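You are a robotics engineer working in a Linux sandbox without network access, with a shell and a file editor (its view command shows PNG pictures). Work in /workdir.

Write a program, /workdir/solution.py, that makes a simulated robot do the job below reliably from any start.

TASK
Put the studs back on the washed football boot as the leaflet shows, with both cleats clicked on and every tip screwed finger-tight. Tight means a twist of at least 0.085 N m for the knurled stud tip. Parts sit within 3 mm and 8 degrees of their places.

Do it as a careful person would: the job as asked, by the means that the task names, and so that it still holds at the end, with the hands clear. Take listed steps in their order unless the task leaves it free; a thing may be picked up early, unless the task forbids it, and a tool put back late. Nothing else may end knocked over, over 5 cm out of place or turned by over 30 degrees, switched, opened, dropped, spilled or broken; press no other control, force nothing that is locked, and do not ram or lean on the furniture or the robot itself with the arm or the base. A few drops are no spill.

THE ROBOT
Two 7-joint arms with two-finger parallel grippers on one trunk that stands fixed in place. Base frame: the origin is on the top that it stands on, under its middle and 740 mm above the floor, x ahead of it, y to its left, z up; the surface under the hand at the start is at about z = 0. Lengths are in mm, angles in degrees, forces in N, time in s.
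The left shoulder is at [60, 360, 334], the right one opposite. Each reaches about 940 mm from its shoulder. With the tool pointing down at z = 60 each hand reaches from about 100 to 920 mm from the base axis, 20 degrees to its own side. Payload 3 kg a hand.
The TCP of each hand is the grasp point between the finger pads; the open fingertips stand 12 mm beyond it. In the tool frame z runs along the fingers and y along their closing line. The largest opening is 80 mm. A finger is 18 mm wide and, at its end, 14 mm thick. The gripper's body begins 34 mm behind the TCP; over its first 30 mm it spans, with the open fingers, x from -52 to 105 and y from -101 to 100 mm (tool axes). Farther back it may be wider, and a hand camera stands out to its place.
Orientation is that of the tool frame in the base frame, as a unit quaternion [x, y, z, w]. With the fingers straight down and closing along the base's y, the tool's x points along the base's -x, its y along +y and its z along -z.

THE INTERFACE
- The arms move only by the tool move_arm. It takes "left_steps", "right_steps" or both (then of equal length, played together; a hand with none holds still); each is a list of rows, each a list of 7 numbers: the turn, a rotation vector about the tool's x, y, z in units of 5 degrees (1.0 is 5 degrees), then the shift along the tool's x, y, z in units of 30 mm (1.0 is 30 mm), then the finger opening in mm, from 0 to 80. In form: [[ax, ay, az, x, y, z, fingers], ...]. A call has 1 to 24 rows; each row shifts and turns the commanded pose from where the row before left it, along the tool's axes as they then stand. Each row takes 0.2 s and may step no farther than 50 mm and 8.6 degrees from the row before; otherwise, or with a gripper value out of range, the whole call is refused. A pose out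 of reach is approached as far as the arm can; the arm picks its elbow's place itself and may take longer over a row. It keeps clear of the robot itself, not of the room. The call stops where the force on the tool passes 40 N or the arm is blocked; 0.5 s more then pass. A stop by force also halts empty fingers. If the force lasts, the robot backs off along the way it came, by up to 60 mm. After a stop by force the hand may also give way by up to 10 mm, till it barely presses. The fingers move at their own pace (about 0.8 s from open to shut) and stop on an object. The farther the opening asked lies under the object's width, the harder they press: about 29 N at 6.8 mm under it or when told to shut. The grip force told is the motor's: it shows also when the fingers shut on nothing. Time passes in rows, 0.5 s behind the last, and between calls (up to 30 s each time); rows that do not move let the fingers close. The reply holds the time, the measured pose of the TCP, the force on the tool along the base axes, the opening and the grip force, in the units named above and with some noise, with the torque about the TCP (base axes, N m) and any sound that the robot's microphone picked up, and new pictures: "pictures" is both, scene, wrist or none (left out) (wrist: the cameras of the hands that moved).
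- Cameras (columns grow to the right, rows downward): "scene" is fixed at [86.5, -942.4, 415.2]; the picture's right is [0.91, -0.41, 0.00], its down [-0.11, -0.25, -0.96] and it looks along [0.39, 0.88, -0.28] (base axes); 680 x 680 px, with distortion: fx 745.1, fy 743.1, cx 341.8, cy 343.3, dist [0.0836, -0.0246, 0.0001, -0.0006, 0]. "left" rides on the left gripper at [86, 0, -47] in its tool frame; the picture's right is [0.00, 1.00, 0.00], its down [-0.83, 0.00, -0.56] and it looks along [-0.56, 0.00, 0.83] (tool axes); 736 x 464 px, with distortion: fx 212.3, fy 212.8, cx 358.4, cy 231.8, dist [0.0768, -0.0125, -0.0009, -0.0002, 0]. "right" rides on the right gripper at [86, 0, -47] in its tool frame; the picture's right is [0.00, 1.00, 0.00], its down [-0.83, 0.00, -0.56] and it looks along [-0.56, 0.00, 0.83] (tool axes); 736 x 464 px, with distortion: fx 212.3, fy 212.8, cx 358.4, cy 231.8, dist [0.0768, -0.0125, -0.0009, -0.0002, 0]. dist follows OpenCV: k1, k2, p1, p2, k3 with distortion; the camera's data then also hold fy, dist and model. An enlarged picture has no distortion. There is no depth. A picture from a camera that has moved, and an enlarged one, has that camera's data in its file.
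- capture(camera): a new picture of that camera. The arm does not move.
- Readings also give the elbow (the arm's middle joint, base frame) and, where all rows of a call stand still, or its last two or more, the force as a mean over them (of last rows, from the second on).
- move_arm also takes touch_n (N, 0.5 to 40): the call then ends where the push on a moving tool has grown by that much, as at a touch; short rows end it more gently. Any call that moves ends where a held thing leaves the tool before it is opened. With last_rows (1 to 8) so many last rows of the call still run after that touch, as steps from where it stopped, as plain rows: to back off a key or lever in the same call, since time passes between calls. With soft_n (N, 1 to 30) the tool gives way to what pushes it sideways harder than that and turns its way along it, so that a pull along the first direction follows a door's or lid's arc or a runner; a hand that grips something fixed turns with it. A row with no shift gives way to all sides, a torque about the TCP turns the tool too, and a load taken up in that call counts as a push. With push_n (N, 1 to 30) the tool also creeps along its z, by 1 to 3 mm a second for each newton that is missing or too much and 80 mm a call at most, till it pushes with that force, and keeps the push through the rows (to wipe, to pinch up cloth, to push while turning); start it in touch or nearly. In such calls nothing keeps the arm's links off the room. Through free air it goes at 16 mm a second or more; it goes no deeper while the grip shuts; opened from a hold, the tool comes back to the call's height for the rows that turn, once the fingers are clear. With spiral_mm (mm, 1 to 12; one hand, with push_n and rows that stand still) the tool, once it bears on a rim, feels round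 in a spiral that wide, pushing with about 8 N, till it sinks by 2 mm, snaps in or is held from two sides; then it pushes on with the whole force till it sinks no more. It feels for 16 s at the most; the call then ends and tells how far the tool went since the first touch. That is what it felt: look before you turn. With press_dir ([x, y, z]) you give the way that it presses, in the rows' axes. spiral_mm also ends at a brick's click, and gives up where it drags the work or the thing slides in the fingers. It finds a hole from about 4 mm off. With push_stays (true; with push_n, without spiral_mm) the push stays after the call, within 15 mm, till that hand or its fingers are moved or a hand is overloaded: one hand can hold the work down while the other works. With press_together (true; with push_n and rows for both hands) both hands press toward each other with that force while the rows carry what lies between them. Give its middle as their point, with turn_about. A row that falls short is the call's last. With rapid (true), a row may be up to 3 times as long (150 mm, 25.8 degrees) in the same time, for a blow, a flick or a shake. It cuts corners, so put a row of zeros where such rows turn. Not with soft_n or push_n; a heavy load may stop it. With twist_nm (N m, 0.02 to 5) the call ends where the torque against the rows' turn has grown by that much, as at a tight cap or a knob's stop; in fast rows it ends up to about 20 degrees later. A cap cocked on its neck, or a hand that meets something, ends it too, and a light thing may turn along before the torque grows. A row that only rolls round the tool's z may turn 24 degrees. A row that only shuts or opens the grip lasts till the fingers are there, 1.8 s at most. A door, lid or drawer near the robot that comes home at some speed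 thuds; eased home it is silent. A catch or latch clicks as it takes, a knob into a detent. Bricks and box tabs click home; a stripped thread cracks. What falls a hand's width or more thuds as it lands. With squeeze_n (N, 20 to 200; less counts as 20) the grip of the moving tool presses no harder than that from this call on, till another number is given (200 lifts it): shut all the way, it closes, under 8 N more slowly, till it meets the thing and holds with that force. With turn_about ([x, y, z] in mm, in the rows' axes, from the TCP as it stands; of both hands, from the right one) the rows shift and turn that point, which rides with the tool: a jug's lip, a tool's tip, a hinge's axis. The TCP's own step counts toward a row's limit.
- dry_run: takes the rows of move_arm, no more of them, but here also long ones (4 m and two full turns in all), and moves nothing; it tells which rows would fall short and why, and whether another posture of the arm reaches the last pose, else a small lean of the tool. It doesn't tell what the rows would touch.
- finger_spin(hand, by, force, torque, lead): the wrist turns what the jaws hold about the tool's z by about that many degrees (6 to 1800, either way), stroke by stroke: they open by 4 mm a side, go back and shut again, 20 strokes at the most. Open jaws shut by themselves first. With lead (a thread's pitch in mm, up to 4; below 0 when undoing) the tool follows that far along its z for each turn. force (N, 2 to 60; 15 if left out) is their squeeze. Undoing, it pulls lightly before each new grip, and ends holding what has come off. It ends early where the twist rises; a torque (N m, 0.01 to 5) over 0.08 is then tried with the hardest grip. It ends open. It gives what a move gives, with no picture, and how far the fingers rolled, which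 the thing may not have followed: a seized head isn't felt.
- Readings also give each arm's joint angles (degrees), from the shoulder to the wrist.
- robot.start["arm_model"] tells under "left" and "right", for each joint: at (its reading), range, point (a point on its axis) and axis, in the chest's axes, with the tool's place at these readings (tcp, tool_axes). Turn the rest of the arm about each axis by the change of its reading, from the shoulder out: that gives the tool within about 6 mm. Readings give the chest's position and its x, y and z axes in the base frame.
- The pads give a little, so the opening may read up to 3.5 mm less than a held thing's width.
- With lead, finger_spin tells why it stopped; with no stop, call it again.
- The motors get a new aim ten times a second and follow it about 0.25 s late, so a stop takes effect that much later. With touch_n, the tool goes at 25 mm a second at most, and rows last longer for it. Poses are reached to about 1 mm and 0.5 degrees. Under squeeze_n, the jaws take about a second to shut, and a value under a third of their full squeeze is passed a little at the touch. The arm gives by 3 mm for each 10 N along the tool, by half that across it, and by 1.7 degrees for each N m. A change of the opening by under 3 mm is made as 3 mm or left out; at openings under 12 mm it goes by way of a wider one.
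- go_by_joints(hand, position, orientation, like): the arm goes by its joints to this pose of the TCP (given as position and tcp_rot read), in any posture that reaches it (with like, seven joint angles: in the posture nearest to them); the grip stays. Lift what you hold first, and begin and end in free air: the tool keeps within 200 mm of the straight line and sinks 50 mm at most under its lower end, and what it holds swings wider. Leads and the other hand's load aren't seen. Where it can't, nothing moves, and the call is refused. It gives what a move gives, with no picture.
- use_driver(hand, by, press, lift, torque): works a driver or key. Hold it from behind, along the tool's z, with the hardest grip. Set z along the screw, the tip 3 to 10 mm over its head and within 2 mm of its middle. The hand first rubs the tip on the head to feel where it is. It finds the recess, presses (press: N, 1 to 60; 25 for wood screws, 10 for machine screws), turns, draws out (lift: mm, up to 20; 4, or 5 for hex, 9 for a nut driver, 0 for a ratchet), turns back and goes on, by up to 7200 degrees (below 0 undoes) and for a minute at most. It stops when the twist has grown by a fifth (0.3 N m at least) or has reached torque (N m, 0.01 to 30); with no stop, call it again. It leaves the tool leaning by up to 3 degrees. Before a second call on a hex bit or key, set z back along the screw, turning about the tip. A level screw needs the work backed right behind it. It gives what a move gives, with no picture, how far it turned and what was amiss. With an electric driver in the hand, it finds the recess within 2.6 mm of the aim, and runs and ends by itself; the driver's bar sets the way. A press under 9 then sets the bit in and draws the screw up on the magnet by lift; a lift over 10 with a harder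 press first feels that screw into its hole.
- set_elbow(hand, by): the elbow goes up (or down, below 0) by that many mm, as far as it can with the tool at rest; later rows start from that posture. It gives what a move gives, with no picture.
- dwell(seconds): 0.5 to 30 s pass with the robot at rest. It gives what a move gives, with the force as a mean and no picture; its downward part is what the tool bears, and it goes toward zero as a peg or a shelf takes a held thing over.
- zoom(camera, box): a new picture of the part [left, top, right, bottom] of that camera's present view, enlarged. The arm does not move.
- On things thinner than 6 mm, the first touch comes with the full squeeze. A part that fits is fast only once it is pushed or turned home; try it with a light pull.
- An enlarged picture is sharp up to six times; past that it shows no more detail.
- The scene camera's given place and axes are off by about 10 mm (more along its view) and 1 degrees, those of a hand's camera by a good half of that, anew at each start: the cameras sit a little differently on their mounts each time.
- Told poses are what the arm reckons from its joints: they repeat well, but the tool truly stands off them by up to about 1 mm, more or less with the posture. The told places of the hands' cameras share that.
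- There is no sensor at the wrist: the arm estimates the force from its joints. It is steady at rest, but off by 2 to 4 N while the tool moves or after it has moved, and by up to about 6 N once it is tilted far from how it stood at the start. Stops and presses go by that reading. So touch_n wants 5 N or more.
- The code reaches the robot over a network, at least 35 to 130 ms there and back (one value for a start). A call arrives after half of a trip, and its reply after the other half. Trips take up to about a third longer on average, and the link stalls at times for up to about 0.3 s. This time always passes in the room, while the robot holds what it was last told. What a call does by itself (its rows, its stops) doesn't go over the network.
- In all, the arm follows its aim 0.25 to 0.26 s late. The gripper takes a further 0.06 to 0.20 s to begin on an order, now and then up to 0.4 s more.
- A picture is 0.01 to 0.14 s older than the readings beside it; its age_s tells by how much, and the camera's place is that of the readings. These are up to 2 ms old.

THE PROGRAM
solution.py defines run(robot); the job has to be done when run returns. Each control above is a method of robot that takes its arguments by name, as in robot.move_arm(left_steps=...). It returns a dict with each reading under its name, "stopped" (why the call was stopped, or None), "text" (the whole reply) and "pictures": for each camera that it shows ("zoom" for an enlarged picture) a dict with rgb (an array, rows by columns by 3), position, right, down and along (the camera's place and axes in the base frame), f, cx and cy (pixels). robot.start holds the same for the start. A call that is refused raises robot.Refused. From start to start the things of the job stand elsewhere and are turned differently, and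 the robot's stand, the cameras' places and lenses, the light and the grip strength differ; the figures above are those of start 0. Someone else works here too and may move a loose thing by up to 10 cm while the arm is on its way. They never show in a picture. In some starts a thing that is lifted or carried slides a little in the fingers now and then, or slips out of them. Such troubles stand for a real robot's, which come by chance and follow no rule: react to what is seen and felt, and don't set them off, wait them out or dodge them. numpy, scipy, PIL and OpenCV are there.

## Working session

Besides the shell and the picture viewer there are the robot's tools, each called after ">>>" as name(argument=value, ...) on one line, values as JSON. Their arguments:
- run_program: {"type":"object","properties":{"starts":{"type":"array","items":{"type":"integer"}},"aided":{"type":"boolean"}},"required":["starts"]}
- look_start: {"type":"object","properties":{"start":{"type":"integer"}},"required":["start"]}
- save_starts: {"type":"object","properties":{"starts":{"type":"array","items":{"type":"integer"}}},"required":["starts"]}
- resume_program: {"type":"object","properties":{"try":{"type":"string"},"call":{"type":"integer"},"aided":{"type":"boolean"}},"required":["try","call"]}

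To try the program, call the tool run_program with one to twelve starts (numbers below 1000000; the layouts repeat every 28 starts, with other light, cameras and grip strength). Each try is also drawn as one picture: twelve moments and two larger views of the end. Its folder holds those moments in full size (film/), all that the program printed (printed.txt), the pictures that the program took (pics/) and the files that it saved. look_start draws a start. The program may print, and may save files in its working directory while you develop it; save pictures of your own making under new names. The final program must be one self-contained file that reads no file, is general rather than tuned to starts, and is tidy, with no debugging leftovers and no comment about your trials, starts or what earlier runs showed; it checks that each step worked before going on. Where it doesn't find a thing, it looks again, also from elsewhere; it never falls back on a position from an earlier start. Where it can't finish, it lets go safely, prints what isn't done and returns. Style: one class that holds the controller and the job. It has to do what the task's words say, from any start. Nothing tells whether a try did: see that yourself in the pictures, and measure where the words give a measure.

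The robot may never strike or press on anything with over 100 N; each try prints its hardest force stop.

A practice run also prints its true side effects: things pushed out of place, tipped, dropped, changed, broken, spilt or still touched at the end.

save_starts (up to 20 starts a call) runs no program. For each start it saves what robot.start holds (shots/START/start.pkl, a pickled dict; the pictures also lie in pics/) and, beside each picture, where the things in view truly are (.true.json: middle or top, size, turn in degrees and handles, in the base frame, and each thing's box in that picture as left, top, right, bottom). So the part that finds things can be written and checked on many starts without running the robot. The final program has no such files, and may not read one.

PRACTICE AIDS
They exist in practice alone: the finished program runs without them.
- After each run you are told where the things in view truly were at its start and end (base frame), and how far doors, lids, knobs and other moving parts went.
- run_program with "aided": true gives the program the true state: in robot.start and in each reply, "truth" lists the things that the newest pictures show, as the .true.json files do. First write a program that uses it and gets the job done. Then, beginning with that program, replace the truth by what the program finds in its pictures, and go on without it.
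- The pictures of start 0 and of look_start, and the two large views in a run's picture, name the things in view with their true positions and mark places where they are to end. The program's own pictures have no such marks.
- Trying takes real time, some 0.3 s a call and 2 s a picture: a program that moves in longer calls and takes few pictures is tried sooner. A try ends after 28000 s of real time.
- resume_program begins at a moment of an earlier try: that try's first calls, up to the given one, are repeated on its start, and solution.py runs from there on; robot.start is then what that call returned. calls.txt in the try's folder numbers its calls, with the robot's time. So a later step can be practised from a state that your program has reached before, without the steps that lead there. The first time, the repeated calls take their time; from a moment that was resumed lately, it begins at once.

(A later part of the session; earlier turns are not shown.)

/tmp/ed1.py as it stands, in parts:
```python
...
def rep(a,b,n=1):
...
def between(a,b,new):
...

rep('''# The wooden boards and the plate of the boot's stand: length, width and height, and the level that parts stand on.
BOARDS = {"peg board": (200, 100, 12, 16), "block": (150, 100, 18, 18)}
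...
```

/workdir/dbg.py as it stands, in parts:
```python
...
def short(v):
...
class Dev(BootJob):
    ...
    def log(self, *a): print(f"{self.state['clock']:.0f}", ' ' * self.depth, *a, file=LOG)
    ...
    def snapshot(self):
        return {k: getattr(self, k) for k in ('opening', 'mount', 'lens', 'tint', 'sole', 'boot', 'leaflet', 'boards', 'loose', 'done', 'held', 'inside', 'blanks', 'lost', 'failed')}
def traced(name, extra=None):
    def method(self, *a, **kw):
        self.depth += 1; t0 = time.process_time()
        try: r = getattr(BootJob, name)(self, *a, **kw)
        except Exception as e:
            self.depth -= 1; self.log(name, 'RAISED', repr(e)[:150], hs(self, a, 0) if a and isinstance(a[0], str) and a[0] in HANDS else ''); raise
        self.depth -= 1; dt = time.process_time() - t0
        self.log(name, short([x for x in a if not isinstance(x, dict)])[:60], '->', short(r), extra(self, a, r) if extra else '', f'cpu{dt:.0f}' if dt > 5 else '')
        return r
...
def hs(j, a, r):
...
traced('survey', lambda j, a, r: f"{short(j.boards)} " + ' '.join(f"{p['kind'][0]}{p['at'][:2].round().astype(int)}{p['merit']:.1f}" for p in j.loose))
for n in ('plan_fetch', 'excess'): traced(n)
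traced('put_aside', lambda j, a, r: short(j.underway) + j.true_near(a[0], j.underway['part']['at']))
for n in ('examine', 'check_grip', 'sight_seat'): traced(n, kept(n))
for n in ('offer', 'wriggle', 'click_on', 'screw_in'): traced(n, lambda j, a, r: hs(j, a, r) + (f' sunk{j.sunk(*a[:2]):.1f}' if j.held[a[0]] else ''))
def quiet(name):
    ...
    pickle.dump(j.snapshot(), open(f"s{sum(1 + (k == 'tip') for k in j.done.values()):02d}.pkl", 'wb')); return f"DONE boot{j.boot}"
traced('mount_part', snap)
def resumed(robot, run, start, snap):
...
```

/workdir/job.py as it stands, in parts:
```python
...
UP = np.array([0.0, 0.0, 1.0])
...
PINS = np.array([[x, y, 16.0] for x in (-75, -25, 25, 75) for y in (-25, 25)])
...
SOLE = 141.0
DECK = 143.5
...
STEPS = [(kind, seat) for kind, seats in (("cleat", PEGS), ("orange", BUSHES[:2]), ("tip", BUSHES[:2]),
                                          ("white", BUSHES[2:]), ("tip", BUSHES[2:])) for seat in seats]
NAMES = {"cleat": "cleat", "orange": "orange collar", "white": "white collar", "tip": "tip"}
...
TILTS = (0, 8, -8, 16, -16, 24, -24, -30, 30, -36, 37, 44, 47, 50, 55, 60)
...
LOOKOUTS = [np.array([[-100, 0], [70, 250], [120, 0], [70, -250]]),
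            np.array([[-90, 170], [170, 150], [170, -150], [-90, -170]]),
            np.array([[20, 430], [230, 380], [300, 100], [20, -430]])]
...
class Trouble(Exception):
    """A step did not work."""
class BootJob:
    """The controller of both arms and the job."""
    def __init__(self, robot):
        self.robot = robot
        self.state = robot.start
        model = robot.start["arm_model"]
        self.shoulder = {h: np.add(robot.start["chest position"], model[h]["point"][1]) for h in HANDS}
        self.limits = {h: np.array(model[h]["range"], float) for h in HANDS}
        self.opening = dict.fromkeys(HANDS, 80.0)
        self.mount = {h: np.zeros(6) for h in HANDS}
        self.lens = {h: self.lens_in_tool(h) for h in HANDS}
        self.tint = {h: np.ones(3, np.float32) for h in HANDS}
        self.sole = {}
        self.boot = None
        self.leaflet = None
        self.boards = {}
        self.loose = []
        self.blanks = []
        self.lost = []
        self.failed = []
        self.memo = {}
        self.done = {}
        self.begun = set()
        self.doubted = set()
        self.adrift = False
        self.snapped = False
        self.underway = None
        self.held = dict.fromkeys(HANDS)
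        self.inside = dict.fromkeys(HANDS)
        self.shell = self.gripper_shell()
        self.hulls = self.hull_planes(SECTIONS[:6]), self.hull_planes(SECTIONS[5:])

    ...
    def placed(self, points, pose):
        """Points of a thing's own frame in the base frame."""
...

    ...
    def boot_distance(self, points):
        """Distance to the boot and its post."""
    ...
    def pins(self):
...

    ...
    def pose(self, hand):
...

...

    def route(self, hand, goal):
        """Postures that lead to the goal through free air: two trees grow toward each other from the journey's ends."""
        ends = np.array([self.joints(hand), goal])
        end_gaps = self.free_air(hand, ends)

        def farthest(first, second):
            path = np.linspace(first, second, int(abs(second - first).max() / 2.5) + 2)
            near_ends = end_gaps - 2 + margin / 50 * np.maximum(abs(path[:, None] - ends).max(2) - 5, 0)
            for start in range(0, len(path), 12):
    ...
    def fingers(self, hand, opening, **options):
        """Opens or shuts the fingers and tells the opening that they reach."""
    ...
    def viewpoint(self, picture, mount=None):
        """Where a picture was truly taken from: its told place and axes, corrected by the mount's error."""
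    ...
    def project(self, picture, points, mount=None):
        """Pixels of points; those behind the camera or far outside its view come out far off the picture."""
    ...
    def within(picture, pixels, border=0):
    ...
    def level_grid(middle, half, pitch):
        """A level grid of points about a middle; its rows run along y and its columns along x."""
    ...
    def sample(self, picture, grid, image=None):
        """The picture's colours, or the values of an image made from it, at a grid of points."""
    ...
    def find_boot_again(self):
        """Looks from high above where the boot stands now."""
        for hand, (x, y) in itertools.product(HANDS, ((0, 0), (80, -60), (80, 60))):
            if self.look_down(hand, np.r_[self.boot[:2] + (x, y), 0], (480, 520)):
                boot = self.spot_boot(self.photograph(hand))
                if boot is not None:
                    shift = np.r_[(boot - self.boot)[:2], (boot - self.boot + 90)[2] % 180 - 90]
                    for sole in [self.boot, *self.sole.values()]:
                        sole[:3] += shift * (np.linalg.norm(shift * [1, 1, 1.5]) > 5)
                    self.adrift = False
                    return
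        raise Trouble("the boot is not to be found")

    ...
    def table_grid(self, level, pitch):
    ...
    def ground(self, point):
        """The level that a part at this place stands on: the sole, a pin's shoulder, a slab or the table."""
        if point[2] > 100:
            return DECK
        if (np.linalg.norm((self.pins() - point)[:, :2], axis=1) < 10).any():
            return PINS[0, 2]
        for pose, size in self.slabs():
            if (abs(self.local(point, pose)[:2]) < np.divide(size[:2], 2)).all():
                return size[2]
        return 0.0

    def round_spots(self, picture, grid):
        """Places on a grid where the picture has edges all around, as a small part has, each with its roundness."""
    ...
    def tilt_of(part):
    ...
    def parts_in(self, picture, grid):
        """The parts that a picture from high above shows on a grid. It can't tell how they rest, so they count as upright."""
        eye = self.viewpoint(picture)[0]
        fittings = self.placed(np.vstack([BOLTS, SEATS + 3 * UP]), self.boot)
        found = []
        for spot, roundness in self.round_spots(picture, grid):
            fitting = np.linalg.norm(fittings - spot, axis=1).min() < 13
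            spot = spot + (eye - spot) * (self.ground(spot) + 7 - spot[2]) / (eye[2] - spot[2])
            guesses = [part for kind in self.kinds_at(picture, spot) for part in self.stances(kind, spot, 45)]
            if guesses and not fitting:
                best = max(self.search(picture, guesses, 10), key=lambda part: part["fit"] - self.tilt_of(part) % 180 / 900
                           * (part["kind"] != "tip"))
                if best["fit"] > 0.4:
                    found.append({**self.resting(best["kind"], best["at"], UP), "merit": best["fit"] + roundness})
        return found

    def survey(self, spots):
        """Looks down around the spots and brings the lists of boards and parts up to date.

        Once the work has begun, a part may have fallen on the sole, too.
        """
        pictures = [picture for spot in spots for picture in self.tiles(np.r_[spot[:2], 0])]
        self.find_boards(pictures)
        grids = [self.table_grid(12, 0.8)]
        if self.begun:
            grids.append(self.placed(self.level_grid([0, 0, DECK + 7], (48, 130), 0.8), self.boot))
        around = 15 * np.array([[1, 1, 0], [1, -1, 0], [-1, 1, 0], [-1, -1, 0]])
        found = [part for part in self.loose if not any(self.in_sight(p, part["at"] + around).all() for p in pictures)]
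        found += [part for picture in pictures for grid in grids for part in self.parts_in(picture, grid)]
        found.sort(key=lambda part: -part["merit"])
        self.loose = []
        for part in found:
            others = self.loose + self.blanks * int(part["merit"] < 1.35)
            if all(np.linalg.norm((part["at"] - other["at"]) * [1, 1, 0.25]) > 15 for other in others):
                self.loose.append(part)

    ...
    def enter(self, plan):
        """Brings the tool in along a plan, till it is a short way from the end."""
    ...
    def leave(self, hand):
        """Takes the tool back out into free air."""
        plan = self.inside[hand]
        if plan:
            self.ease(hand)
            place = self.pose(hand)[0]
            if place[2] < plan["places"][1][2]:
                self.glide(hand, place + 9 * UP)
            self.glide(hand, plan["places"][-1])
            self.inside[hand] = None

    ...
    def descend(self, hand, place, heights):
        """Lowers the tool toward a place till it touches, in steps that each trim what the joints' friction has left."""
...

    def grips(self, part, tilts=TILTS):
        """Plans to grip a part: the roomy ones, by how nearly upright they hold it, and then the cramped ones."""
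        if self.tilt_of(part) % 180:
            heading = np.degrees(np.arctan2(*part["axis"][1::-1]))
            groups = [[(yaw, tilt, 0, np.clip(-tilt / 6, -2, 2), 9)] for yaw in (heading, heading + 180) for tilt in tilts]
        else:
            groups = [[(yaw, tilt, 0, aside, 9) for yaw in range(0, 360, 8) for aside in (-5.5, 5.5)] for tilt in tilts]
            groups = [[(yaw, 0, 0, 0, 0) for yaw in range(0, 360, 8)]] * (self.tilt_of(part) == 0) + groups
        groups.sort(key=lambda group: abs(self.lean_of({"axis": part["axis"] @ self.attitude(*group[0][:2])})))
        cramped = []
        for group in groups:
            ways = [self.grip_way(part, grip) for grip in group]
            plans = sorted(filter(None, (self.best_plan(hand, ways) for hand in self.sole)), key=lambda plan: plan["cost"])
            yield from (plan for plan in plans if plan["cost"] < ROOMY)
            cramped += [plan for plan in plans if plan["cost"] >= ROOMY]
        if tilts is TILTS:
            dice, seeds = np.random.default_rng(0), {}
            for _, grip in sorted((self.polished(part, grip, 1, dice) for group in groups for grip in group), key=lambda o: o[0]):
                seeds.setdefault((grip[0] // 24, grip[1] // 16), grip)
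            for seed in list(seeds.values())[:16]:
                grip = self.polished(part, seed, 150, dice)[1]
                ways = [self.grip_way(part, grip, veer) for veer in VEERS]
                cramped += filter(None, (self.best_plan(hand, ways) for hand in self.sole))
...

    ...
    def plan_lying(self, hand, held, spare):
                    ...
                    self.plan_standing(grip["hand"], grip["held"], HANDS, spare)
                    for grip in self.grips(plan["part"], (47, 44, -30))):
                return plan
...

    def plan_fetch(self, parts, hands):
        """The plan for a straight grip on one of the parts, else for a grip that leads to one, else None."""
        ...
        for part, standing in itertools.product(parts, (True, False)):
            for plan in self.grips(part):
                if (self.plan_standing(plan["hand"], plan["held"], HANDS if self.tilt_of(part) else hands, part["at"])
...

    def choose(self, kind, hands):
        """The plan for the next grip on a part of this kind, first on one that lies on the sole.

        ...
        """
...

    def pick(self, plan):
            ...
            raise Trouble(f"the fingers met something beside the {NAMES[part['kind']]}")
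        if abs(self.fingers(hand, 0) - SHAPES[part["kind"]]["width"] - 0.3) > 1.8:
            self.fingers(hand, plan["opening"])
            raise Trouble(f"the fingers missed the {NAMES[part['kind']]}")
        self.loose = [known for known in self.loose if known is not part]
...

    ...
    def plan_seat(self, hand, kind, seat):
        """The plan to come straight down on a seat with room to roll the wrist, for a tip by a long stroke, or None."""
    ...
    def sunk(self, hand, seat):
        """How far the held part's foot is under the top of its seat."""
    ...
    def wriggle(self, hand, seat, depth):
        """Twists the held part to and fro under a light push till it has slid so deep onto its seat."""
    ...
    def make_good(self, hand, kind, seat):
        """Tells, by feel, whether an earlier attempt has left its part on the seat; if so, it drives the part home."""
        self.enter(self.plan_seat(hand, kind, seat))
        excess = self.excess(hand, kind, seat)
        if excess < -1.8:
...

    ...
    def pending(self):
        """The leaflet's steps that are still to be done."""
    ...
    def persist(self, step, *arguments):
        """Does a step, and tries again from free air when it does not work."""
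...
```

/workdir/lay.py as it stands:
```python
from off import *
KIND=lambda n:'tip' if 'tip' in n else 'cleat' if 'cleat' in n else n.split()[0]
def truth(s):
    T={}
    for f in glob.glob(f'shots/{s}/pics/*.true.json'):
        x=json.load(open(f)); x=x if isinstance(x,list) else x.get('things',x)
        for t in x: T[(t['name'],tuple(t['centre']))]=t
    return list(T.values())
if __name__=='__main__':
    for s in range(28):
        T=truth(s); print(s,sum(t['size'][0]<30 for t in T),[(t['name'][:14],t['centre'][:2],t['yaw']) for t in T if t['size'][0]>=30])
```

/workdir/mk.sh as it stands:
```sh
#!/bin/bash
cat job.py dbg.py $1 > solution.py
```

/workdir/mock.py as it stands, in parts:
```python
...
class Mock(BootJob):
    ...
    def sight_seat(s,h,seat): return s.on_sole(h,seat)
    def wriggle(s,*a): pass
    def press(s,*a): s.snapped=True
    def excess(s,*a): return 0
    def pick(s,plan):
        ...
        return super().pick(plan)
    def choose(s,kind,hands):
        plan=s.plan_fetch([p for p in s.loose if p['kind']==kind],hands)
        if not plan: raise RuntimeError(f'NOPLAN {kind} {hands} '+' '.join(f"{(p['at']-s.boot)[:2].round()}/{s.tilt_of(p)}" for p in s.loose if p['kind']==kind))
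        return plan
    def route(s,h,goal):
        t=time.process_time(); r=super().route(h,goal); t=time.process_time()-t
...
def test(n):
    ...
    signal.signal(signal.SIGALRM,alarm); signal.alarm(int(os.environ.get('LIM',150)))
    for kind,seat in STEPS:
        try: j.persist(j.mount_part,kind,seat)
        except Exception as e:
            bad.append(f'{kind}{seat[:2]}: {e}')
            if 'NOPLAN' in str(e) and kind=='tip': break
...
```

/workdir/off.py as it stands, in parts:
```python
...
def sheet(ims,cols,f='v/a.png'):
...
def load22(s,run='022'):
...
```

```bash
cd /workdir && pkill -f mock.py; cat > /tmp/ed2.py <<'E'
exec(open('/tmp/ed1.py').read().split("rep('''# The wooden")[0])
rep('''        self.enter(self.plan_seat(hand, kind, seat))
        excess = self.excess''','''        self.fingers(hand, 0)
        self.enter(self.plan_seat(hand, kind, seat))
        excess = self.excess''')
rep('''        """Looks from high above where the boot stands now."""
''','''        """Looks from high above where the boot stands now."""
        self.adrift = False
''')
rep('''                    self.adrift = False
                    return''','''                    return''')
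rep('''            fitting = np.linalg.norm(fittings - spot, axis=1).min() < 13
''','''            if cdist([spot], fittings).min() < 13 or spot[2] > SOLE and self.boot_distance(spot[None] - 20 * UP)[0] > -3:
                continue
''')
rep('''            if guesses and not fitting:''','''            if guesses:''')
rep('''        """Looks down around the spots and brings the lists of boards and parts up to date.

        Once the work has begun, a part may have fallen on the sole, too.
        """''','''        """Looks down at the table and the sole around the spots and brings the lists of boards and parts up to date."""''')
rep('''        grids = [self.table_grid(12, 0.8)]
        if self.begun:
            grids.append(self.placed(self.level_grid([0, 0, DECK + 7], (48, 130), 0.8), self.boot))
''','''        grids = self.table_grid(12, 0.8), self.placed(self.level_grid([0, 0, DECK + 7], (60, 140), 0.8), self.boot)
''')
open('job.py','w').write(s)
s=open('mock.py').read()
rep('''    for kind,seat in STEPS:
        try: j.persist(j.mount_part,kind,seat)
        except Exception as e:
''','''    while j.pending():
        kind,seat=j.pending()[0]
        try: j.persist(j.next_step)
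        except Exception as e:
            j.done[tuple(seat)]=kind
''')
rep("    def wriggle(s,*a): pass\n","    def wriggle(s,*a): pass\n    def make_good(s,*a): return False\n")
open('mock.py','w').write(s)
s=open('dbg.py').read()
rep("traced('mount_part', snap)","traced('next_step', snap)")
rep("for n in ('plan_fetch', 'excess'): traced(n)","for n in ('excess', 'make_good', 'find_boot_again', 'bare'): traced(n)\ndef plan_fetch(self, parts, hands):\n    t0 = time.process_time(); r = BootJob.plan_fetch(self, parts, hands); dt = time.process_time() - t0\n    if parts: self.log('plan_fetch', len(parts), short(r), f'cpu{dt:.0f}' if dt > 5 else '')\n    return r\nDev.plan_fetch = plan_fetch\ndef descend(self, hand, place, heights):\n    BootJob.descend(self, hand, place, heights); self.log('  descend', (self.pose(hand)[0] - place) @ self.pose(hand)[1], 'STOP' if self.state['stopped'] else '')\nDev.descend = descend")
rep("'blanks', 'lost', 'failed')}","'blanks', 'lost', 'failed', 'begun', 'doubted')}")
rep("for n in ('offer', 'wriggle', 'click_on', 'screw_in'): traced(n, lambda j, a, r: hs(j, a, r) + (f' sunk{j.sunk(*a[:2]):.1f}' if j.held[a[0]] else ''))","for n in ('offer', 'wriggle', 'click_on', 'screw_in'): traced(n, lambda j, a, r: hs(j, a, r) + (f' sunk{j.sunk(*a[:2]):.1f} held{j.held[a[0]][\"at\"]}' if j.held[a[0]] else ''))")
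rep("short([x for x in a if not isinstance(x, dict)])[:60]","short([x for x in a if not isinstance(x, dict)])[:60].replace('\\n', '')")
open('dbg.py','w').write(s)
E
python /tmp/ed2.py && cat > t50.py <<'E'
from off import *
from lay import KIND
for s in (8,11,16,20,24):
    j,d=load22(s); old=j.boards; j.boards={}; t=time.process_time()
    j.tiles=lambda spot:d['tiles']
    j.survey([np.zeros(2)])
    T=[t for t in d['truth'] if t['size'][0]<30]
    fp=[p for p in j.loose if min(np.linalg.norm(np.array(t['centre'])-p['at']) for t in T)>7]
    print(s,{k:(v-old[k]).round(1).tolist() for k,v in j.boards.items()},len(j.loose),len(T),[(p['kind'],p['at'].round().tolist(),round(float(p['merit']),2)) for p in fp],'cpu %.0f'%(time.process_time()-t))
E
python t50.py; (nohup python mock.py 25 26 18 23 11 14 12 13 15 16 17 19 20 21 22 24 27 10 1 6 > /tmp/mock_all.txt 2>&1 &) ; sleep 420; cut -c1-260 /tmp/mock_all.txt
```

```text
25 cpu53 picks24 c[-47 159]:r30 o[-45 387]:r-8 t[-72 -12]:l-27b16c6 R4/2s t[  87 -126]:l-8 t[ 109 -383]:r-8 stroke70 t[ -33 -342]:r30 R4/0s
26 cpu83 picks22 c[ 35 188]:r-8 c[-63 183]:r8b3 t[-24 190]:r8 t[  59 -174]:l-8 t[ -70 -240]:l-24c6 t[ -56 -157]:l8 t[  36 -382]:l-8 t[-24 190]/90:r-5b10 t[210 160]/90:l47
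23 cpu64 picks22 o[-31 399]:r0 t[ -60 -210]:l37b5c15 t[ 125 -341]:r0 R4/0s t[111 -13]:r-8 t[59 81]:r-30 t[ 96 -76]:l-8 t[ -66 -325]:r50
18 cpu99 picks16 t[ 62 -60]:l-30 t[  62 -147]:r-8 t[ -14 -170]:l21b17 BAD tip[ 29. -50.]: NOPLAN tip ['left', 'right'] [-104. -124.]/0
14 cpu76 picks21 c[-80  52]:l-24 c[-54 -89]:r49b-1c15 t[-31  73]:r60b5c31 R4/0s t[ 110 -111]:r24 t[85 -8]:r-30b0 t[  10 -346]:r-8 t[ -18 -380]:r-8
11 cpu81 picks21 c[-82  57]:l-8 t[ -40 -115]:l37b-11 t[-65 -86]:l-24 R4/0s R4/0s t[ -35 -335]:l-8 t[  37 -346]:l0 t[ -20 -388]:r-8 R4/0s t[ -40 -115]/90:l39b-12c4 t[190  40]/90:l44
13 cpu30 picks18 t[-64 -66]:l-30 t[   8 -251]:l0 t[ -51 -131]:l-24 t[ 96 -68]:l-8
12 cpu43 picks20 c[  37 -135]:l-30 o[118 302]:r-8 R4/0s t[ 91 122]:r-8 t[ -30 -160]:l16 t[ -78 -346]:l-8
15 cpu48 picks20 c[-38 406]:r0 t[122   6]:l-8 t[  48 -397]:r-8 t[  61 -339]:l-8 t[-95 -53]:l-8 t[ -41 -178]:l8
16 cpu54 picks20 c[-74  60]:l-30 R4/1s c[-71 106]:l46b-4 R4/0s t[  56 -162]:r-8 t[  89 -314]:l0 t[ 108 -236]/180:r50 t[-130 -200]/90:l50 R4/2s
19 cpu53 picks19 c[-87 -43]:r-8 o[ 83 335]:r-8 t[  78 -103]:r-16 t[102 -29]:l-8 t[105  14]:r-8
17 cpu73 picks20 c[-71  80]:l-30b0 c[137 -33]:r-8 t[   7 -363]:l-8 t[67 49]:r-24 t[  96 -102]:r0 t[ -45 -368]:r-8Traceback (most recent call last):
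  File "/workdir/t50.py", line 6, in <module>
    j.survey([np.zeros(2)])
    ~~~~~~~~^^^^^^^^^^^^^^^
  File "/workdir/job.py", line 1030, in survey
    self.find_boards(pictures)
    ~~~~~~~~~~~~~~~~^^^^^^^^^^
  File "/workdir/job.py", line 939, in find_boards
    sights = [self.sight_map(picture, grid + 15 * UP) for picture in pictures]
              ~~~~~~~~~~~~~~^^^^^^^^^^^^^^^^^^^^^^^^^
  File "/workdir/job.py", line 610, in sight_map
    coarse = self.in_sight(picture, grid[3::6, 3::6]).astype(np.uint8)
             ~~~~~~~~~~~~~^^^^^^^^^^^^^^^^^^^^^^^^^^^
  File "/workdir/job.py", line 598, in in_sight
    np.where(abs(in_tool[:, 1]) < -in_tool[:, 0] * (picture["opening"] / 2 + 26) / 77,
                                                    ~~~~~~~^^^^^^^^^^^
KeyError: 'opening'
```

```bash
cd /workdir; tail -n +13 /tmp/mock_all.txt | cut -c1-260; pgrep -f mock.py; cat t45.py; sed -i "s/j.tiles=lambda spot:d\['tiles'\]/j.tiles=lambda spot:[{'opening':80,'arms':{},**p} for p in d['tiles']]/" t50.py; python t50.py
```

```text
21 cpu53 picks22 c[-76 327]:l-8 t[116  39]:r-8 t[123 -37]:r-8 w[ 94 106]:r0 t[ -73 -117]:r-8 t[ -40 -134]:l-24 t[ -36 -216]:r0
20 cpu55 picks20 c[128   4]:r-8 c[-68 369]:r-24 t[ -35 -364]:l-8 t[ 121 -225]/90:r50 t[  40 -326]/135:r37 t[190 120]/90:l50
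22 cpu35 picks16 t[109   0]:l-8 t[ -27 -134]:l-30
24 cpu81 picks19 R4/0s R4/0s w[-20 175]:r-8 t[94 98]:l0 t[  61 -141]:l7b-15 t[   6 -148]:l-24b2 t[94 98]/90:l-8 t[190  40]/90:l50 R4/0s
27 cpu62 picks20 c[-68  56]:l-31b0c4 R4/3s R6/3s c[-85  99]:r-8 t[-86 -74]:l-8 t[ 96 -88]:r0 jump47 t[ -53 -207]:l0 t[ -90 -257]:l-8
10 cpu81 picks23 c[-39 363]:l-8 o[  5 387]:l-8 o[  5 337]:l-8 t[ 79 -74]:r-29b-10c7 R5/0s t[-59  63]:r54b1c12 R5/0s w[  6 287]:l0 w[ 55 337]:l-8 t[  25 -154]:r-24 R4/0s t[-71 -66]:r-24
1 cpu78 picks20 c[-83 159]:r8 c[-54 369]:l47 o[135 369]:l-8 t[ -91 -311]:l-30 R4/0s t[-72  32]:l-23b4 R4/2s t[ -64 -365]:l-32b-1
6 cpu65 picks21 c[-27 155]:r-30 t[ -56 -268]:r-8 t[ 89 -41]:l-8 t[ 119 -243]:r0 t[  66 -357]:r0 stroke60 t[88 24]:r-8
from mock import *
def f(a):
    n,rel=a; j=Mock(n); j.loose=[dict(w) for w in j.world]; t=time.process_time()
    p=min(j.loose,key=lambda p:np.linalg.norm(p['at'][:2]-j.boot[:2]-rel))
    out=[f"{pl['hand'][0]}{pl['grip'].round().astype(int)}{np.round(pl['veer'],2)} c{pl['cost']:.1f} room{pl['room'].round().astype(int)}" for pl in list(j.grips(p))[:4]]
    return f'{n} {rel} cpu{time.process_time()-t:.0f}\n  '+'\n  '.join(out)
from multiprocessing import Pool
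with Pool(2) as p:
    for r in p.imap(f,eval(sys.argv[1])): print(r,flush=True)
8 {'peg board': [-0.0, -0.3, 0.3], 'block': [-0.0, -0.1, -0.1]} 21 14 [('tip', [50.0, 278.0, 8.0], 1.22), ('white', [325.0, -23.0, 4.0], 1.11), ('tip', [376.0, 126.0, 8.0], 1.05), ('tip', [319.0, -96.0, 152.0], 1.03), ('orange', [393.0, 285.0, 17.0], 1.02), ('tip', [455.0, 126.0, 8.0], 1.01), ('tip', [346.0, -166.0, 26.0], 1.0)] cpu 17
11 {'peg board': [-0.1, 0.0, -0.0], 'block': [-0.0, -0.0, 0.0]} 17 14 [('tip', [48.0, -279.0, 8.0], 1.13), ('tip', [332.0, -79.0, 8.0], 1.01), ('tip', [336.0, -61.0, 18.0], 0.99)] cpu 16
16 {'peg board': [0.1, 0.5, -0.0], 'block': [0.0, 0.0, 0.0]} 16 14 [('tip', [48.0, 278.0, 8.0], 1.3), ('tip', [333.0, 19.0, 8.0], 1.12)] cpu 15
20 {'peg board': [-0.4, 0.3, -0.1], 'block': [-0.0, 0.3, 0.3]} 16 14 [('tip', [412.0, -218.0, 8.0], 1.37), ('tip', [50.0, 282.0, 8.0], 1.19), ('tip', [332.0, -27.0, 8.0], 1.05)] cpu 16
24 {'peg board': [-0.5, -0.4, 0.1], 'block': [0.0, 0.5, 0.0]} 18 14 [('orange', [290.0, 281.0, 21.0], 1.64), ('white', [353.0, 97.0, 4.0], 1.38), ('tip', [391.0, 42.0, 8.0], 1.28), ('orange', [296.0, 266.0, 17.0], 1.26), ('white', [328.0, -73.0, 4.0], 1.15), ('tip', [48.0, -278.0, 8.0], 1.03)] cpu 15
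```

```bash
cd /workdir && python - <<'E'
from off import *
j,d=load22(24)
print([(t['name'][:5],t['centre'],t['tilt']) for t in d['truth'] if t['size'][0]<30 and t['name'][0] in 'owk'], j.boards, j.pins()[:,:2].round().tolist())
E
python t45.py "[(18,(-104,-124)),(14,(-31,73))]"; cat t41.py
```

```text
[('orang', [286.0, 274.0, 21.0], 0), ('orang', [281.0, 224.0, 21.0], 0), ('white', [275.0, 174.0, 20.0], 0), ('white', [270.0, 125.0, 20.0], 0), ('white', [336.0, 269.0, 20.0], 0), ('white', [330.0, 219.0, 20.0], 0), ('knurl', [384.0, 48.0, 7.0], 90), ('knurl', [213.0, -256.0, 8.0], 0), ('knurl', [351.0, -191.0, 8.0], 0), ('knurl', [296.0, -198.0, 8.0], 0), ('knurl', [424.0, -92.0, 8.0], 0), ('knurl', [439.0, -54.0, 8.0], 0)] {'peg board': array([304.8 , 196.3 ,  83.84]), 'block': array([ 320.95, -298.68,   90.  ])} [[322.0, 119.0], [272.0, 124.0], [327.0, 169.0], [277.0, 174.0], [332.0, 218.0], [283.0, 224.0], [338.0, 268.0], [288.0, 274.0]]
18 (-104, -124) cpu10
  l[113  -2  17   6   9][-0.4  0.4  0. ] c24.9 room[-1 -3 -1  2  5 12 18 22 19 17 15 13 12 12]
  l[112  -1  16   5   8][-0.4  0.4  0. ] c27.2 room[-3 -4 -1  1  3  9 16 23 22 20 19 18 17 18]
  l[110   1  17   3  10][-0.4  0.4  0. ] c28.9 room[-2 -4 -1  2  4 11 17 23 22 20 20 20 20 21]
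14 (-31, 73) cpu12
  
from mock import *
def margin(j,p,v,full=False):
    v=np.clip(v,[-999,-40,-25,-6,7],[999,70,25,6,11])
    place,A,op,depth=j.grip_pose(p,v)
    P=j.hand_points(op)@A.T+place; n=len(j.shell)
    m={'room':j.room_distance(P).min(),'stud':j.stud_distance(P).min(),'base':j.base_room(P).min(),'table':P[:n,2].min(),'low':3*j.low_distance(P[P[:,2]<60],p['at']).min(),'depth':4*(12-depth)}
    return (m,place,A) if full else min(m.values())
def arm(j,h,place,A):
    o=j.postures(h,place,A)
    if not len(o): return 'x'
    g=j.arm_clearance(h,o[::3],j.parked(j.other(h),place)); return f'{g.max():.0f}'
def best(n,rel):
    j=Mock(n); j.loose=[dict(w) for w in j.world]
    p=min(j.loose,key=lambda p:np.linalg.norm(p['at'][:2]-j.boot[:2]-rel)); rg=np.random.default_rng(0)
    lo,hi=[0,-36,-20,-6,8],[360,65,20,6,11]
    V=rg.uniform(lo,hi,(2500,5)); M=np.array([margin(j,p,v) for v in V]); out=[]; seeds={}
    for k in np.argsort(-M): seeds.setdefault((V[k][0]//40,V[k][1]//30),k)
    for k in list(seeds.values())[:10]:
        v,m=V[k],M[k]
        for i in range(300):
            w=v+rg.normal(0,1,5)*[5,4,3,1.5,.7]*rg.choice([.2,1]); w[1:]=np.clip(w[1:],lo[1:],hi[1:]); mm=margin(j,p,w)
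            if mm>m: v,m=w,mm
        if all(abs((v[0]-o[1][0]+180)%360-180)>20 or abs(v[1]-o[1][1])>20 for o in out):
            d,pl,A=margin(j,p,v,True); out.append((m,v,'/'.join(arm(j,h,pl,A) for h in HANDS)+' '+','.join(k for k in d if d[k]<m+1.5)))
    return f"{n} {p['kind']} {p['at'].round()} boot{j.boot.round()}:\n  "+'\n  '.join(f'{m:.1f} {v.round().astype(int)} {h}' for m,v,h in sorted(out,key=lambda o:-o[0])[:5])
def f(a): return best(*a)
if __name__=='__main__':
    from multiprocessing import Pool
    C=eval(sys.argv[1])
    with Pool(2) as p:
        for r in p.imap(f,C): print(r,flush=True)
```

```bash
cd /workdir && cat > t51.py <<'E'
from off import *
j,d=load22(24); g=j.table_grid(12,.8)
for k,p in enumerate(d['tiles']):
    p={'opening':80,'arms':{},**p}
    if j.within(p,j.project(p,np.array([286,274,21.])),0):
        print(k,p['hand'],j.viewpoint(p)[0].round(),[(s.round().tolist(),round(float(r),2)) for s,r in j.round_spots(p,g) if np.hypot(s[0]-286,s[1]-274)<25],[(q['kind'],q['at'].round(1).tolist(),round(float(q['merit']),2)) for q in j.parts_in(p,g) if np.hypot(*(q['at'][:2]-[286,274]))<25])
        G=j.level_grid([286,274,26],40,.2); cv2.imwrite(f'/tmp/t{k}.png',np.clip(j.sample(p,G)[...,::-1]*1.2,0,255).astype('u1'))
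sheet([cv2.imread(f) for f in sorted(glob.glob('/tmp/t[0-9]*.png'))][:3],3)
E
rm -f /tmp/t[0-9]*.png; python t51.py
```

```text
1 left [148. -34. 438.] [([288.0, 270.0, 12.0], 0.68), ([291.0, 284.0, 12.0], 0.83)] [('orange', [285.9, 272.0, 21.0], 1.16), ('orange', [286.1, 273.5, 21.0], 1.54)]
5 left [321. 215. 398.] [([284.0, 276.0, 12.0], 0.83)] [('orange', [285.2, 273.5, 21.0], 1.59)]
9 right [388. -63. 401.] [] []
11 right [388. -63. 401.] [([293.0, 276.0, 12.0], 0.75), ([289.0, 289.0, 12.0], 0.89)] [('orange', [295.6, 266.0, 17.0], 1.26), ('orange', [291.4, 276.9, 21.0], 1.64)]
```

View /workdir/v/a.png

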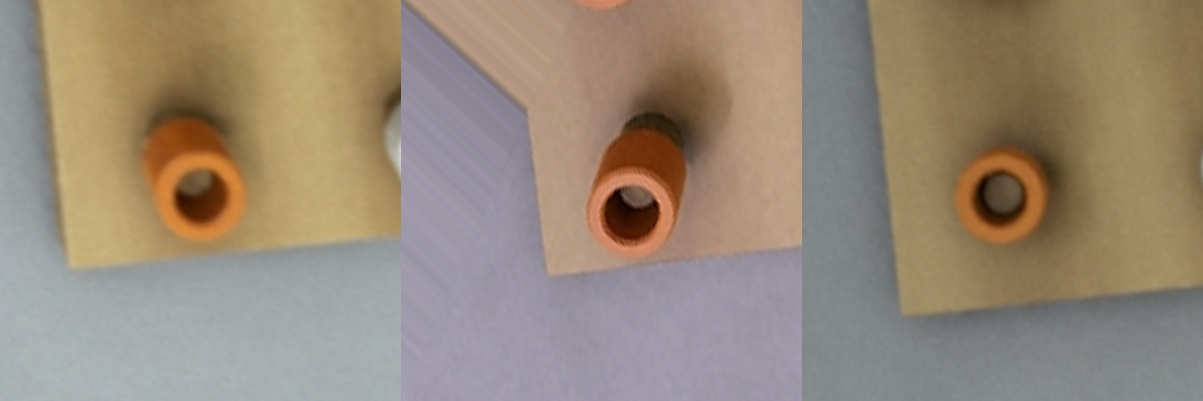

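```bash
cd /workdir && cat > /tmp/ed3.py <<'E'
exec(open('/tmp/ed1.py').read().split("rep('''# The wooden")[0])
rep('''[:, :2], axis=1) < 10).any():
            return PINS''','''[:, :2], axis=1) < 13).any():
            return PINS''')
between('''        """The plan for the next grip on a part of this kind''','''            if plan:
                return plan
        raise Trouble(f"no {NAMES[kind]} is to be''','''        """The plan for the next grip on a part of this kind. It looks further afield if none is listed.

        Parts that lie on the sole or in a cramped place come first, since every stud takes more of the room.
        """
        for lookouts in [[], *LOOKOUTS]:
            if len(lookouts):
                self.survey(self.boot[:2] + lookouts)
            parts = [part for part in self.loose if part["kind"] == kind]
            urgent = [part for part in parts if part["merit"] > 1.2
                      and (part["at"][2] > SOLE or not any(self.grips(part, TILTS, only_roomy=True)))]
            plan = self.plan_fetch(urgent, hands) or self.plan_fetch(parts, hands)
''')
rep('''    def grips(self, part, tilts=TILTS):''','''    def grips(self, part, tilts, only_roomy=False):''')
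rep('''        if tilts is TILTS:
''','''        if not only_roomy:
''')
rep('''self.grips(plan["part"], (47, 44, -30))''','''self.grips(plan["part"], (47, 44, -30), only_roomy=True)''')
rep('''for plan in self.grips(part):''','''for plan in self.grips(part, TILTS):''')
open('job.py','w').write(s)
E
python /tmp/ed3.py; sed -i 's/j.grips(p)/j.grips(p,TILTS)/' t45.py; python - <<'E'
s=open('/workdir/mock.py').read()
i=s.index('    def choose('); k=s.index('    def route(')
s=s[:i]+'''    def choose(s,kind,hands):
        s.survey=lambda spots:(_ for _ in ()).throw(RuntimeError(f'NOPLAN {kind} {hands} '+' '.join(f"{(p['at']-s.boot)[:2].round()}/{s.tilt_of(p)}" for p in s.loose if p['kind']==kind)))
        try: return super().choose(kind,hands)
        finally: del s.survey
'''+s[k:]
open('/workdir/mock.py','w').write(s)
E
LIM=300 timeout 570 python mock.py 18 10 23 25 26 14 | cut -c1-300
```

```text
18 cpu127 picks18 t[-104 -124]:l-2b17c25 t[ -14 -170]:l21b17 R4/0s t[ 62 -60]:l-30 t[  62 -147]:r-8
10 cpu193 picks23 c[-39 363]:l-8 o[  5 387]:l-8 o[  5 337]:l-8 t[ 79 -74]:r-29b-10c7 R5/0s t[-59  63]:r54b1c12 R4/0s R4/0s w[  6 287]:l0 w[ 55 337]:l-8 t[  25 -154]:r-24 R4/0s t[-71 -66]:r-24
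23 cpu158 picks22 o[-31 399]:r0 t[ -60 -210]:l37b5c15 t[ 125 -341]:r0 R4/0s t[111 -13]:r-8 t[59 81]:r-30 t[ 96 -76]:l-8 t[ -66 -325]:r50
25 cpu150 picks24 c[-47 159]:r30 o[-45 387]:r-8 t[-72 -12]:l-15b11c13 R5/0s t[  87 -126]:l-8 t[ 109 -383]:r-8 stroke70 t[ -33 -342]:r30 R4/0s
26 cpu177 picks22 c[-63 183]:r8b3 c[ 35 188]:r-8 t[ -70 -240]:l-24c6 t[-24 190]:r8 t[-24 190]/90:r-5b10 t[210 160]/90:l47 t[  59 -174]:l-8 t[ -56 -157]:l8 t[  36 -382]:l-8
```

```bash
cd /workdir && ./mk.sh && cp job.py v/job_040.py && python -c "import solution"
```

```text
(no output)
```

>>> run_program(starts=[53,34,74,38,29,54], aided=true)

```text
start 53: the program ran to its end; ended at 627 s after 471 calls; force stops 1, the hardest at 40 N; side effects: none; picture: runs/040_start53/film.png
truly, at the start (base frame, mm): orange stud collar middle [145.0, 237.0, 21.0], turned -74.0 degrees; orange stud collar middle [159.0, 188.0, 21.0], turned -74.0 degrees; white stud collar middle [172.0, 140.0, 20.0], turned -74.0 degrees; white stud collar middle [186.0, 92.0, 20.0], turned -74.0 degrees; white stud collar middle [193.0, 250.0, 20.0], turned -74.0 degrees; white stud collar middle [207.0, 202.0, 20.0], turned -74.0 degrees; blue cleat middle [340.0, 75.0, 7.0], turned -17.0 degrees; blue cleat middle [143.0, 9.0, 7.0], turned -21.0 degrees; knurled stud tip middle [118.0, -162.0, 8.0], turned 30.0 degrees; knurled stud tip middle [277.0, -276.0, 8.0], turned 105.0 degrees; knurled stud tip middle [344.0, -93.0, 8.0], turned -124.0 degrees; knurled stud tip middle [321.0, -188.0, 8.0], turned -34.0 degrees; boot leaflet middle [511.0, -423.0, 133.0], turned -92.0 degrees; football boot middle [190.0, -150.0, 96.0], turned -90.0 degrees
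truly, at the end (base frame, mm): orange stud collar middle [145.0, 237.0, 21.0], turned -74.0 degrees; orange stud collar middle [159.0, 188.0, 21.0], turned -74.0 degrees; white stud collar middle [172.0, 140.0, 20.0], turned -74.0 degrees; white stud collar middle [186.0, 92.0, 20.0], turned -74.0 degrees; white stud collar middle [193.0, 250.0, 20.0], turned -74.0 degrees; white stud collar middle [207.0, 202.0, 20.0], turned -74.0 degrees; blue cleat middle [402.0, 11.0, 7.0], turned -10.0 degrees; blue cleat middle [143.0, 9.0, 7.0], turned -21.0 degrees; knurled stud tip middle [118.0, -162.0, 8.0], turned 30.0 degrees; knurled stud tip middle [277.0, -276.0, 8.0], turned 105.0 degrees; knurled stud tip middle [299.0, -533.0, 8.0], turned 123.0 degrees; knurled stud tip middle [344.0, -93.0, 8.0], turned -124.0 degrees; knurled stud tip middle [321.0, -188.0, 8.0], turned -34.0 degrees
Trying again: the cleat does not snap on
Trying again: the cleat does not snap on
Trying again: the cleat does not snap on
Trying again: the cleat does not snap on
Trying again: the left hand met something
Giving up: the cleat does not snap on
Not fitted: cleat, cleat, orange collar, orange collar, tip, tip, white collar, white collar, white collar, white collar, tip, tip, tip, tip
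clock 626.7 done 0

start 34: the program ran to its end; ended at 1762 s after 1085 calls; force stops 0; side effects: none; picture: runs/040_start34/film.png
truly, at the start (base frame, mm): orange stud collar middle [358.0, 67.0, 21.0], turned -89.0 degrees; orange stud collar middle [358.0, 17.0, 21.0], turned -89.0 degrees; white stud collar middle [359.0, -33.0, 20.0], turned -89.0 degrees; white stud collar middle [359.0, -83.0, 20.0], turned -89.0 degrees; white stud collar middle [408.0, 68.0, 20.0], turned -89.0 degrees; white stud collar middle [408.0, 18.0, 20.0], turned -89.0 degrees; blue cleat middle [148.0, 161.0, 7.0], turned 15.0 degrees; blue cleat middle [213.0, -45.0, 7.0], turned -55.0 degrees; knurled stud tip middle [184.0, -468.0, 8.0], turned 136.0 degrees; knurled stud tip middle [345.0, -579.0, 8.0], turned 52.0 degrees; knurled stud tip middle [329.0, -241.0, 8.0], turned 33.0 degrees; knurled stud tip middle [359.0, -443.0, 8.0], turned -141.0 degrees; knurled stud tip middle [306.0, -557.0, 8.0], turned 85.0 degrees; knurled stud tip middle [328.0, -176.0, 8.0], turned -109.0 degrees; boot leaflet middle [557.0, -475.0, 133.0], turned -79.0 degrees; football boot middle [240.0, -200.0, 96.0], turned -90.0 degrees
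truly, at the end (base frame, mm): orange stud collar middle [266.0, -109.0, 149.0], turned 161.0 degrees; orange stud collar middle [225.0, -107.0, 149.0], turned 171.0 degrees; white stud collar middle [213.0, -203.0, 147.0], turned -107.0 degrees; white stud collar middle [269.0, -205.0, 147.0], turned 82.0 degrees; white stud collar middle [210.0, -247.0, 147.0], turned -97.0 degrees; white stud collar middle [268.0, -250.0, 147.0], turned 6.0 degrees; blue cleat middle [240.0, -226.0, 150.0], turned 174.0 degrees; blue cleat middle [235.0, -289.0, 150.0], turned -96.0 degrees; knurled stud tip middle [269.0, -205.0, 153.0], turned -29.0 degrees; knurled stud tip middle [224.0, -107.0, 156.0], turned -125.0 degrees; knurled stud tip middle [213.0, -203.0, 153.0], turned -136.0 degrees; knurled stud tip middle [268.0, -250.0, 152.0], turned 92.0 degrees; knurled stud tip middle [210.0, -248.0, 152.0], turned -135.0 degrees; knurled stud tip middle [266.0, -109.0, 156.0], turned -76.0 degrees
All studs are on the boot.
clock 1761.5 done 14

start 74: the program ran to its end; ended at 2012 s after 1111 calls; force stops 0; side effects: none; picture: runs/040_start74/film.png
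truly, at the start (base frame, mm): orange stud collar middle [214.0, 276.0, 21.0], turned -121.0 degrees; orange stud collar middle [188.0, 233.0, 21.0], turned -121.0 degrees; white stud collar middle [162.0, 190.0, 20.0], turned -121.0 degrees; white stud collar middle [136.0, 148.0, 20.0], turned -121.0 degrees; white stud collar middle [257.0, 249.0, 20.0], turned -121.0 degrees; white stud collar middle [230.0, 207.0, 20.0], turned -121.0 degrees; blue cleat middle [437.0, 224.0, 7.0], turned -111.0 degrees; blue cleat middle [444.0, 82.0, 7.0], turned -44.0 degrees; knurled stud tip middle [352.0, -110.0, 8.0], turned -116.0 degrees; knurled stud tip middle [414.0, -301.0, 8.0], turned 33.0 degrees; knurled stud tip middle [352.0, -197.0, 8.0], turned 24.0 degrees; knurled stud tip middle [186.0, -174.0, 8.0], turned 99.0 degrees; knurled stud tip middle [402.0, -95.0, 8.0], turned 142.0 degrees; knurled stud tip middle [276.0, -220.0, 8.0], turned 80.0 degrees; football boot middle [290.0, -50.0, 96.0], turned -90.0 degrees; boot leaflet middle [581.0, -274.0, 133.0], turned -82.0 degrees
truly, at the end (base frame, mm): orange stud collar middle [316.0, 40.0, 149.0], turned -164.0 degrees; orange stud collar middle [275.0, 42.0, 149.0], turned -142.0 degrees; white stud collar middle [318.0, -101.0, 147.0], turned 91.0 degrees; white stud collar middle [261.0, -99.0, 147.0], turned 2.0 degrees; white stud collar middle [264.0, -54.0, 147.0], turned -111.0 degrees; white stud collar middle [318.0, -57.0, 147.0], turned 148.0 degrees; blue cleat middle [284.0, -140.0, 150.0], turned -77.0 degrees; blue cleat middle [290.0, -78.0, 150.0], turned 49.0 degrees; knurled stud tip middle [316.0, 40.0, 156.0], turned 103.0 degrees; knurled stud tip middle [274.0, 42.0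, 156.0], turned -107.0 degrees; knurled stud tip middle [260.0, -99.0, 152.0], turned -123.0 degrees; knurled stud tip middle [263.0, -54.0, 153.0], turned -3.0 degrees; knurled stud tip middle [319.0, -56.0, 153.0], turned -119.0 degrees; knurled stud tip middle [318.0, -101.0, 152.0], turned -75.0 degrees
Trying again: the white collar has shifted in the fingers
Trying again: the tip slipped out of the fingers
All studs are on the boot.
clock 2011.7 done 14

start 38: the program ran to its end; ended at 2172 s after 1233 calls; force stops 0; side effects: none; picture: runs/040_start38/film.png
truly, at the start (base frame, mm): orange stud collar middle [295.0, 537.0, 21.0], turned -90.0 degrees; orange stud collar middle [295.0, 487.0, 21.0], turned -90.0 degrees; white stud collar middle [296.0, 437.0, 20.0], turned -90.0 degrees; white stud collar middle [296.0, 387.0, 20.0], turned -90.0 degrees; white stud collar middle [345.0, 537.0, 20.0], turned -90.0 degrees; white stud collar middle [345.0, 487.0, 20.0], turned -90.0 degrees; blue cleat middle [411.0, 335.0, 7.0], turned -131.0 degrees; blue cleat middle [251.0, 513.0, 7.0], turned -58.0 degrees; knurled stud tip middle [369.0, 76.0, 8.0], turned -46.0 degrees; knurled stud tip middle [231.0, 213.0, 8.0], turned -11.0 degrees; knurled stud tip middle [264.0, -243.0, 8.0], turned -3.0 degrees; knurled stud tip middle [239.0, -128.0, 8.0], turned -88.0 degrees; knurled stud tip middle [315.0, -4.0, 8.0], turned 90.0 degrees; knurled stud tip middle [219.0, 84.0, 8.0], turned -89.0 degrees; football boot middle [290.0, 150.0, 96.0], turned -90.0 degrees; boot leaflet middle [528.0, -95.0, 133.0], turned -86.0 degrees
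truly, at the end (base frame, mm): orange stud collar middle [310.0, 242.0, 149.0], turned 158.0 degrees; orange stud collar middle [268.0, 241.0, 149.0], turned -12.0 degrees; white stud collar middle [259.0, 101.0, 147.0], turned 172.0 degrees; white stud collar middle [261.0, 146.0, 147.0], turned 180.0 degrees; white stud collar middle [316.0, 146.0, 147.0], turned 62.0 degrees; white stud collar middle [318.0, 101.0, 146.0], turned -86.0 degrees; blue cleat middle [289.0, 123.0, 150.0], turned -56.0 degrees; blue cleat middle [286.0, 61.0, 150.0], turned -54.0 degrees; knurled stud tip middle [269.0, 242.0, 156.0], turned -82.0 degrees; knurled stud tip middle [318.0, 100.0, 152.0], turned -149.0 degrees; knurled stud tip middle [261.0, 146.0, 153.0], turned -145.0 degrees; knurled stud tip middle [317.0, 145.0, 153.0], turned 149.0 degrees; knurled stud tip middle [311.0, 241.0, 156.0], turned 170.0 degrees; knurled stud tip middle [260.0, 101.0, 152.0], turned 56.0 degrees
Trying again: the left arm was held up on its way
Trying again: the fingers met something beside the tip
Trying again: the fingers met something beside the tip
Trying again: the fingers met something beside the tip
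Trying again: the fingers met something beside the tip
Trying again: the fingers met something beside the tip
All studs are on the boot.
clock 2171.5 done 14

start 29: the program ran to its end; ended at 1872 s after 1041 calls; force stops 0; side effects: none; picture: runs/040_start29/film.png
truly, at the start (base frame, mm): orange stud collar middle [375.0, 419.0, 21.0], turned -114.0 degrees; orange stud collar middle [354.0, 373.0, 21.0], turned -114.0 degrees; white stud collar middle [334.0, 328.0, 20.0], turned -114.0 degrees; white stud collar middle [313.0, 282.0, 20.0], turned -114.0 degrees; white stud collar middle [420.0, 398.0, 20.0], turned -114.0 degrees; white stud collar middle [400.0, 353.0, 20.0], turned -114.0 degrees; blue cleat middle [157.0, 209.0, 7.0], turned -35.0 degrees; knurled stud tip middle [149.0, -261.0, 8.0], turned 63.0 degrees; knurled stud tip middle [168.0, 82.0, 8.0], turned -78.0 degrees; knurled stud tip middle [176.0, -315.0, 8.0], turned 58.0 degrees; knurled stud tip middle [154.0, -167.0, 8.0], turned 121.0 degrees; knurled stud tip middle [358.0, -307.0, 8.0], turned 95.0 degrees; knurled stud tip middle [191.0, -189.0, 8.0], turned -7.0 degrees; boot leaflet middle [532.0, -119.0, 133.0], turned -74.0 degrees
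truly, at the end (base frame, mm): orange stud collar middle [266.0, 141.0, 149.0], turned -145.0 degrees; orange stud collar middle [226.0, 143.0, 149.0], turned 110.0 degrees; white stud collar middle [269.0, 0.0, 147.0], turned 34.0 degrees; white stud collar middle [212.0, 2.0, 147.0], turned -146.0 degrees; white stud collar middle [269.0, 45.0, 147.0], turned 57.0 degrees; white stud collar middle [214.0, 48.0, 147.0], turned 174.0 degrees; blue cleat middle [241.0, 24.0, 150.0], turned 151.0 degrees; blue cleat middle [235.0, -39.0, 150.0], turned 98.0 degrees; knurled stud tip middle [269.0, 0.0, 152.0], turned -92.0 degrees; knurled stud tip middle [225.0, 143.0, 156.0], turned 28.0 degrees; knurled stud tip middle [267.0, 141.0, 156.0], turned -48.0 degrees; knurled stud tip middle [270.0, 45.0, 153.0], turned 17.0 degrees; knurled stud tip middle [214.0, 47.0, 153.0], turned 106.0 degrees; knurled stud tip middle [211.0, 2.0, 152.0], turned 142.0 degrees
Trying again: the orange collar has shifted in the fingers
All studs are on the boot.
clock 1871.8 done 14

start 54: the program ran to its end; ended at 2316 s after 1231 calls; force stops 1, the hardest at 105 N; side effects: none; picture: runs/040_start54/film.png
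truly, at the start (base frame, mm): orange stud collar middle [313.0, 352.0, 21.0], turned -125.0 degrees; orange stud collar middle [285.0, 311.0, 21.0], turned -125.0 degrees; white stud collar middle [256.0, 270.0, 20.0], turned -125.0 degrees; white stud collar middle [228.0, 229.0, 20.0], turned -125.0 degrees; white stud collar middle [354.0, 323.0, 20.0], turned -125.0 degrees; white stud collar middle [326.0, 282.0, 20.0], turned -125.0 degrees; blue cleat middle [225.0, 188.0, 7.0], turned 46.0 degrees; knurled stud tip middle [249.0, -174.0, 8.0], turned 70.0 degrees; knurled stud tip middle [120.0, -240.0, 8.0], turned 96.0 degrees; knurled stud tip middle [134.0, -157.0, 8.0], turned 52.0 degrees; knurled stud tip middle [322.0, -66.0, 8.0], turned -115.0 degrees; knurled stud tip middle [226.0, -382.0, 8.0], turned -116.0 degrees; boot leaflet middle [511.0, -215.0, 133.0], turned -97.0 degrees; football boot middle [190.0, 0.0, 96.0], turned -90.0 degrees
truly, at the end (base frame, mm): orange stud collar middle [216.0, 92.0, 149.0], turned 127.0 degrees; orange stud collar middle [174.0, 94.0, 149.0], turned 35.0 degrees; white stud collar middle [218.0, -49.0, 147.0], turned 106.0 degrees; white stud collar middle [219.0, -5.0, 147.0], turned 142.0 degrees; white stud collar middle [161.0, -47.0, 147.0], turned -100.0 degrees; white stud collar middle [163.0, -2.0, 147.0], turned -176.0 degrees; blue cleat middle [185.0, -88.0, 150.0], turned 110.0 degrees; blue cleat middle [190.0, -26.0, 150.0], turned 16.0 degrees; knurled stud tip middle [218.0, -50.0, 152.0], turned 71.0 degrees; knurled stud tip middle [163.0, -2.0, 153.0], turned 174.0 degrees; knurled stud tip middle [174.0, 93.0, 156.0], turned 37.0 degrees; knurled stud tip middle [161.0,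 -47.0, 152.0], turned 141.0 degrees; knurled stud tip middle [216.0, 92.0, 156.0], turned -60.0 degrees; knurled stud tip middle [219.0, -5.0, 153.0], turned 60.0 degrees
Trying again: the left camera does not make out the bushes
Trying again: the right arm was held up on its way
Trying again: the orange collar has shifted in the fingers
All studs are on the boot.
clock 2316.3 done 14
```

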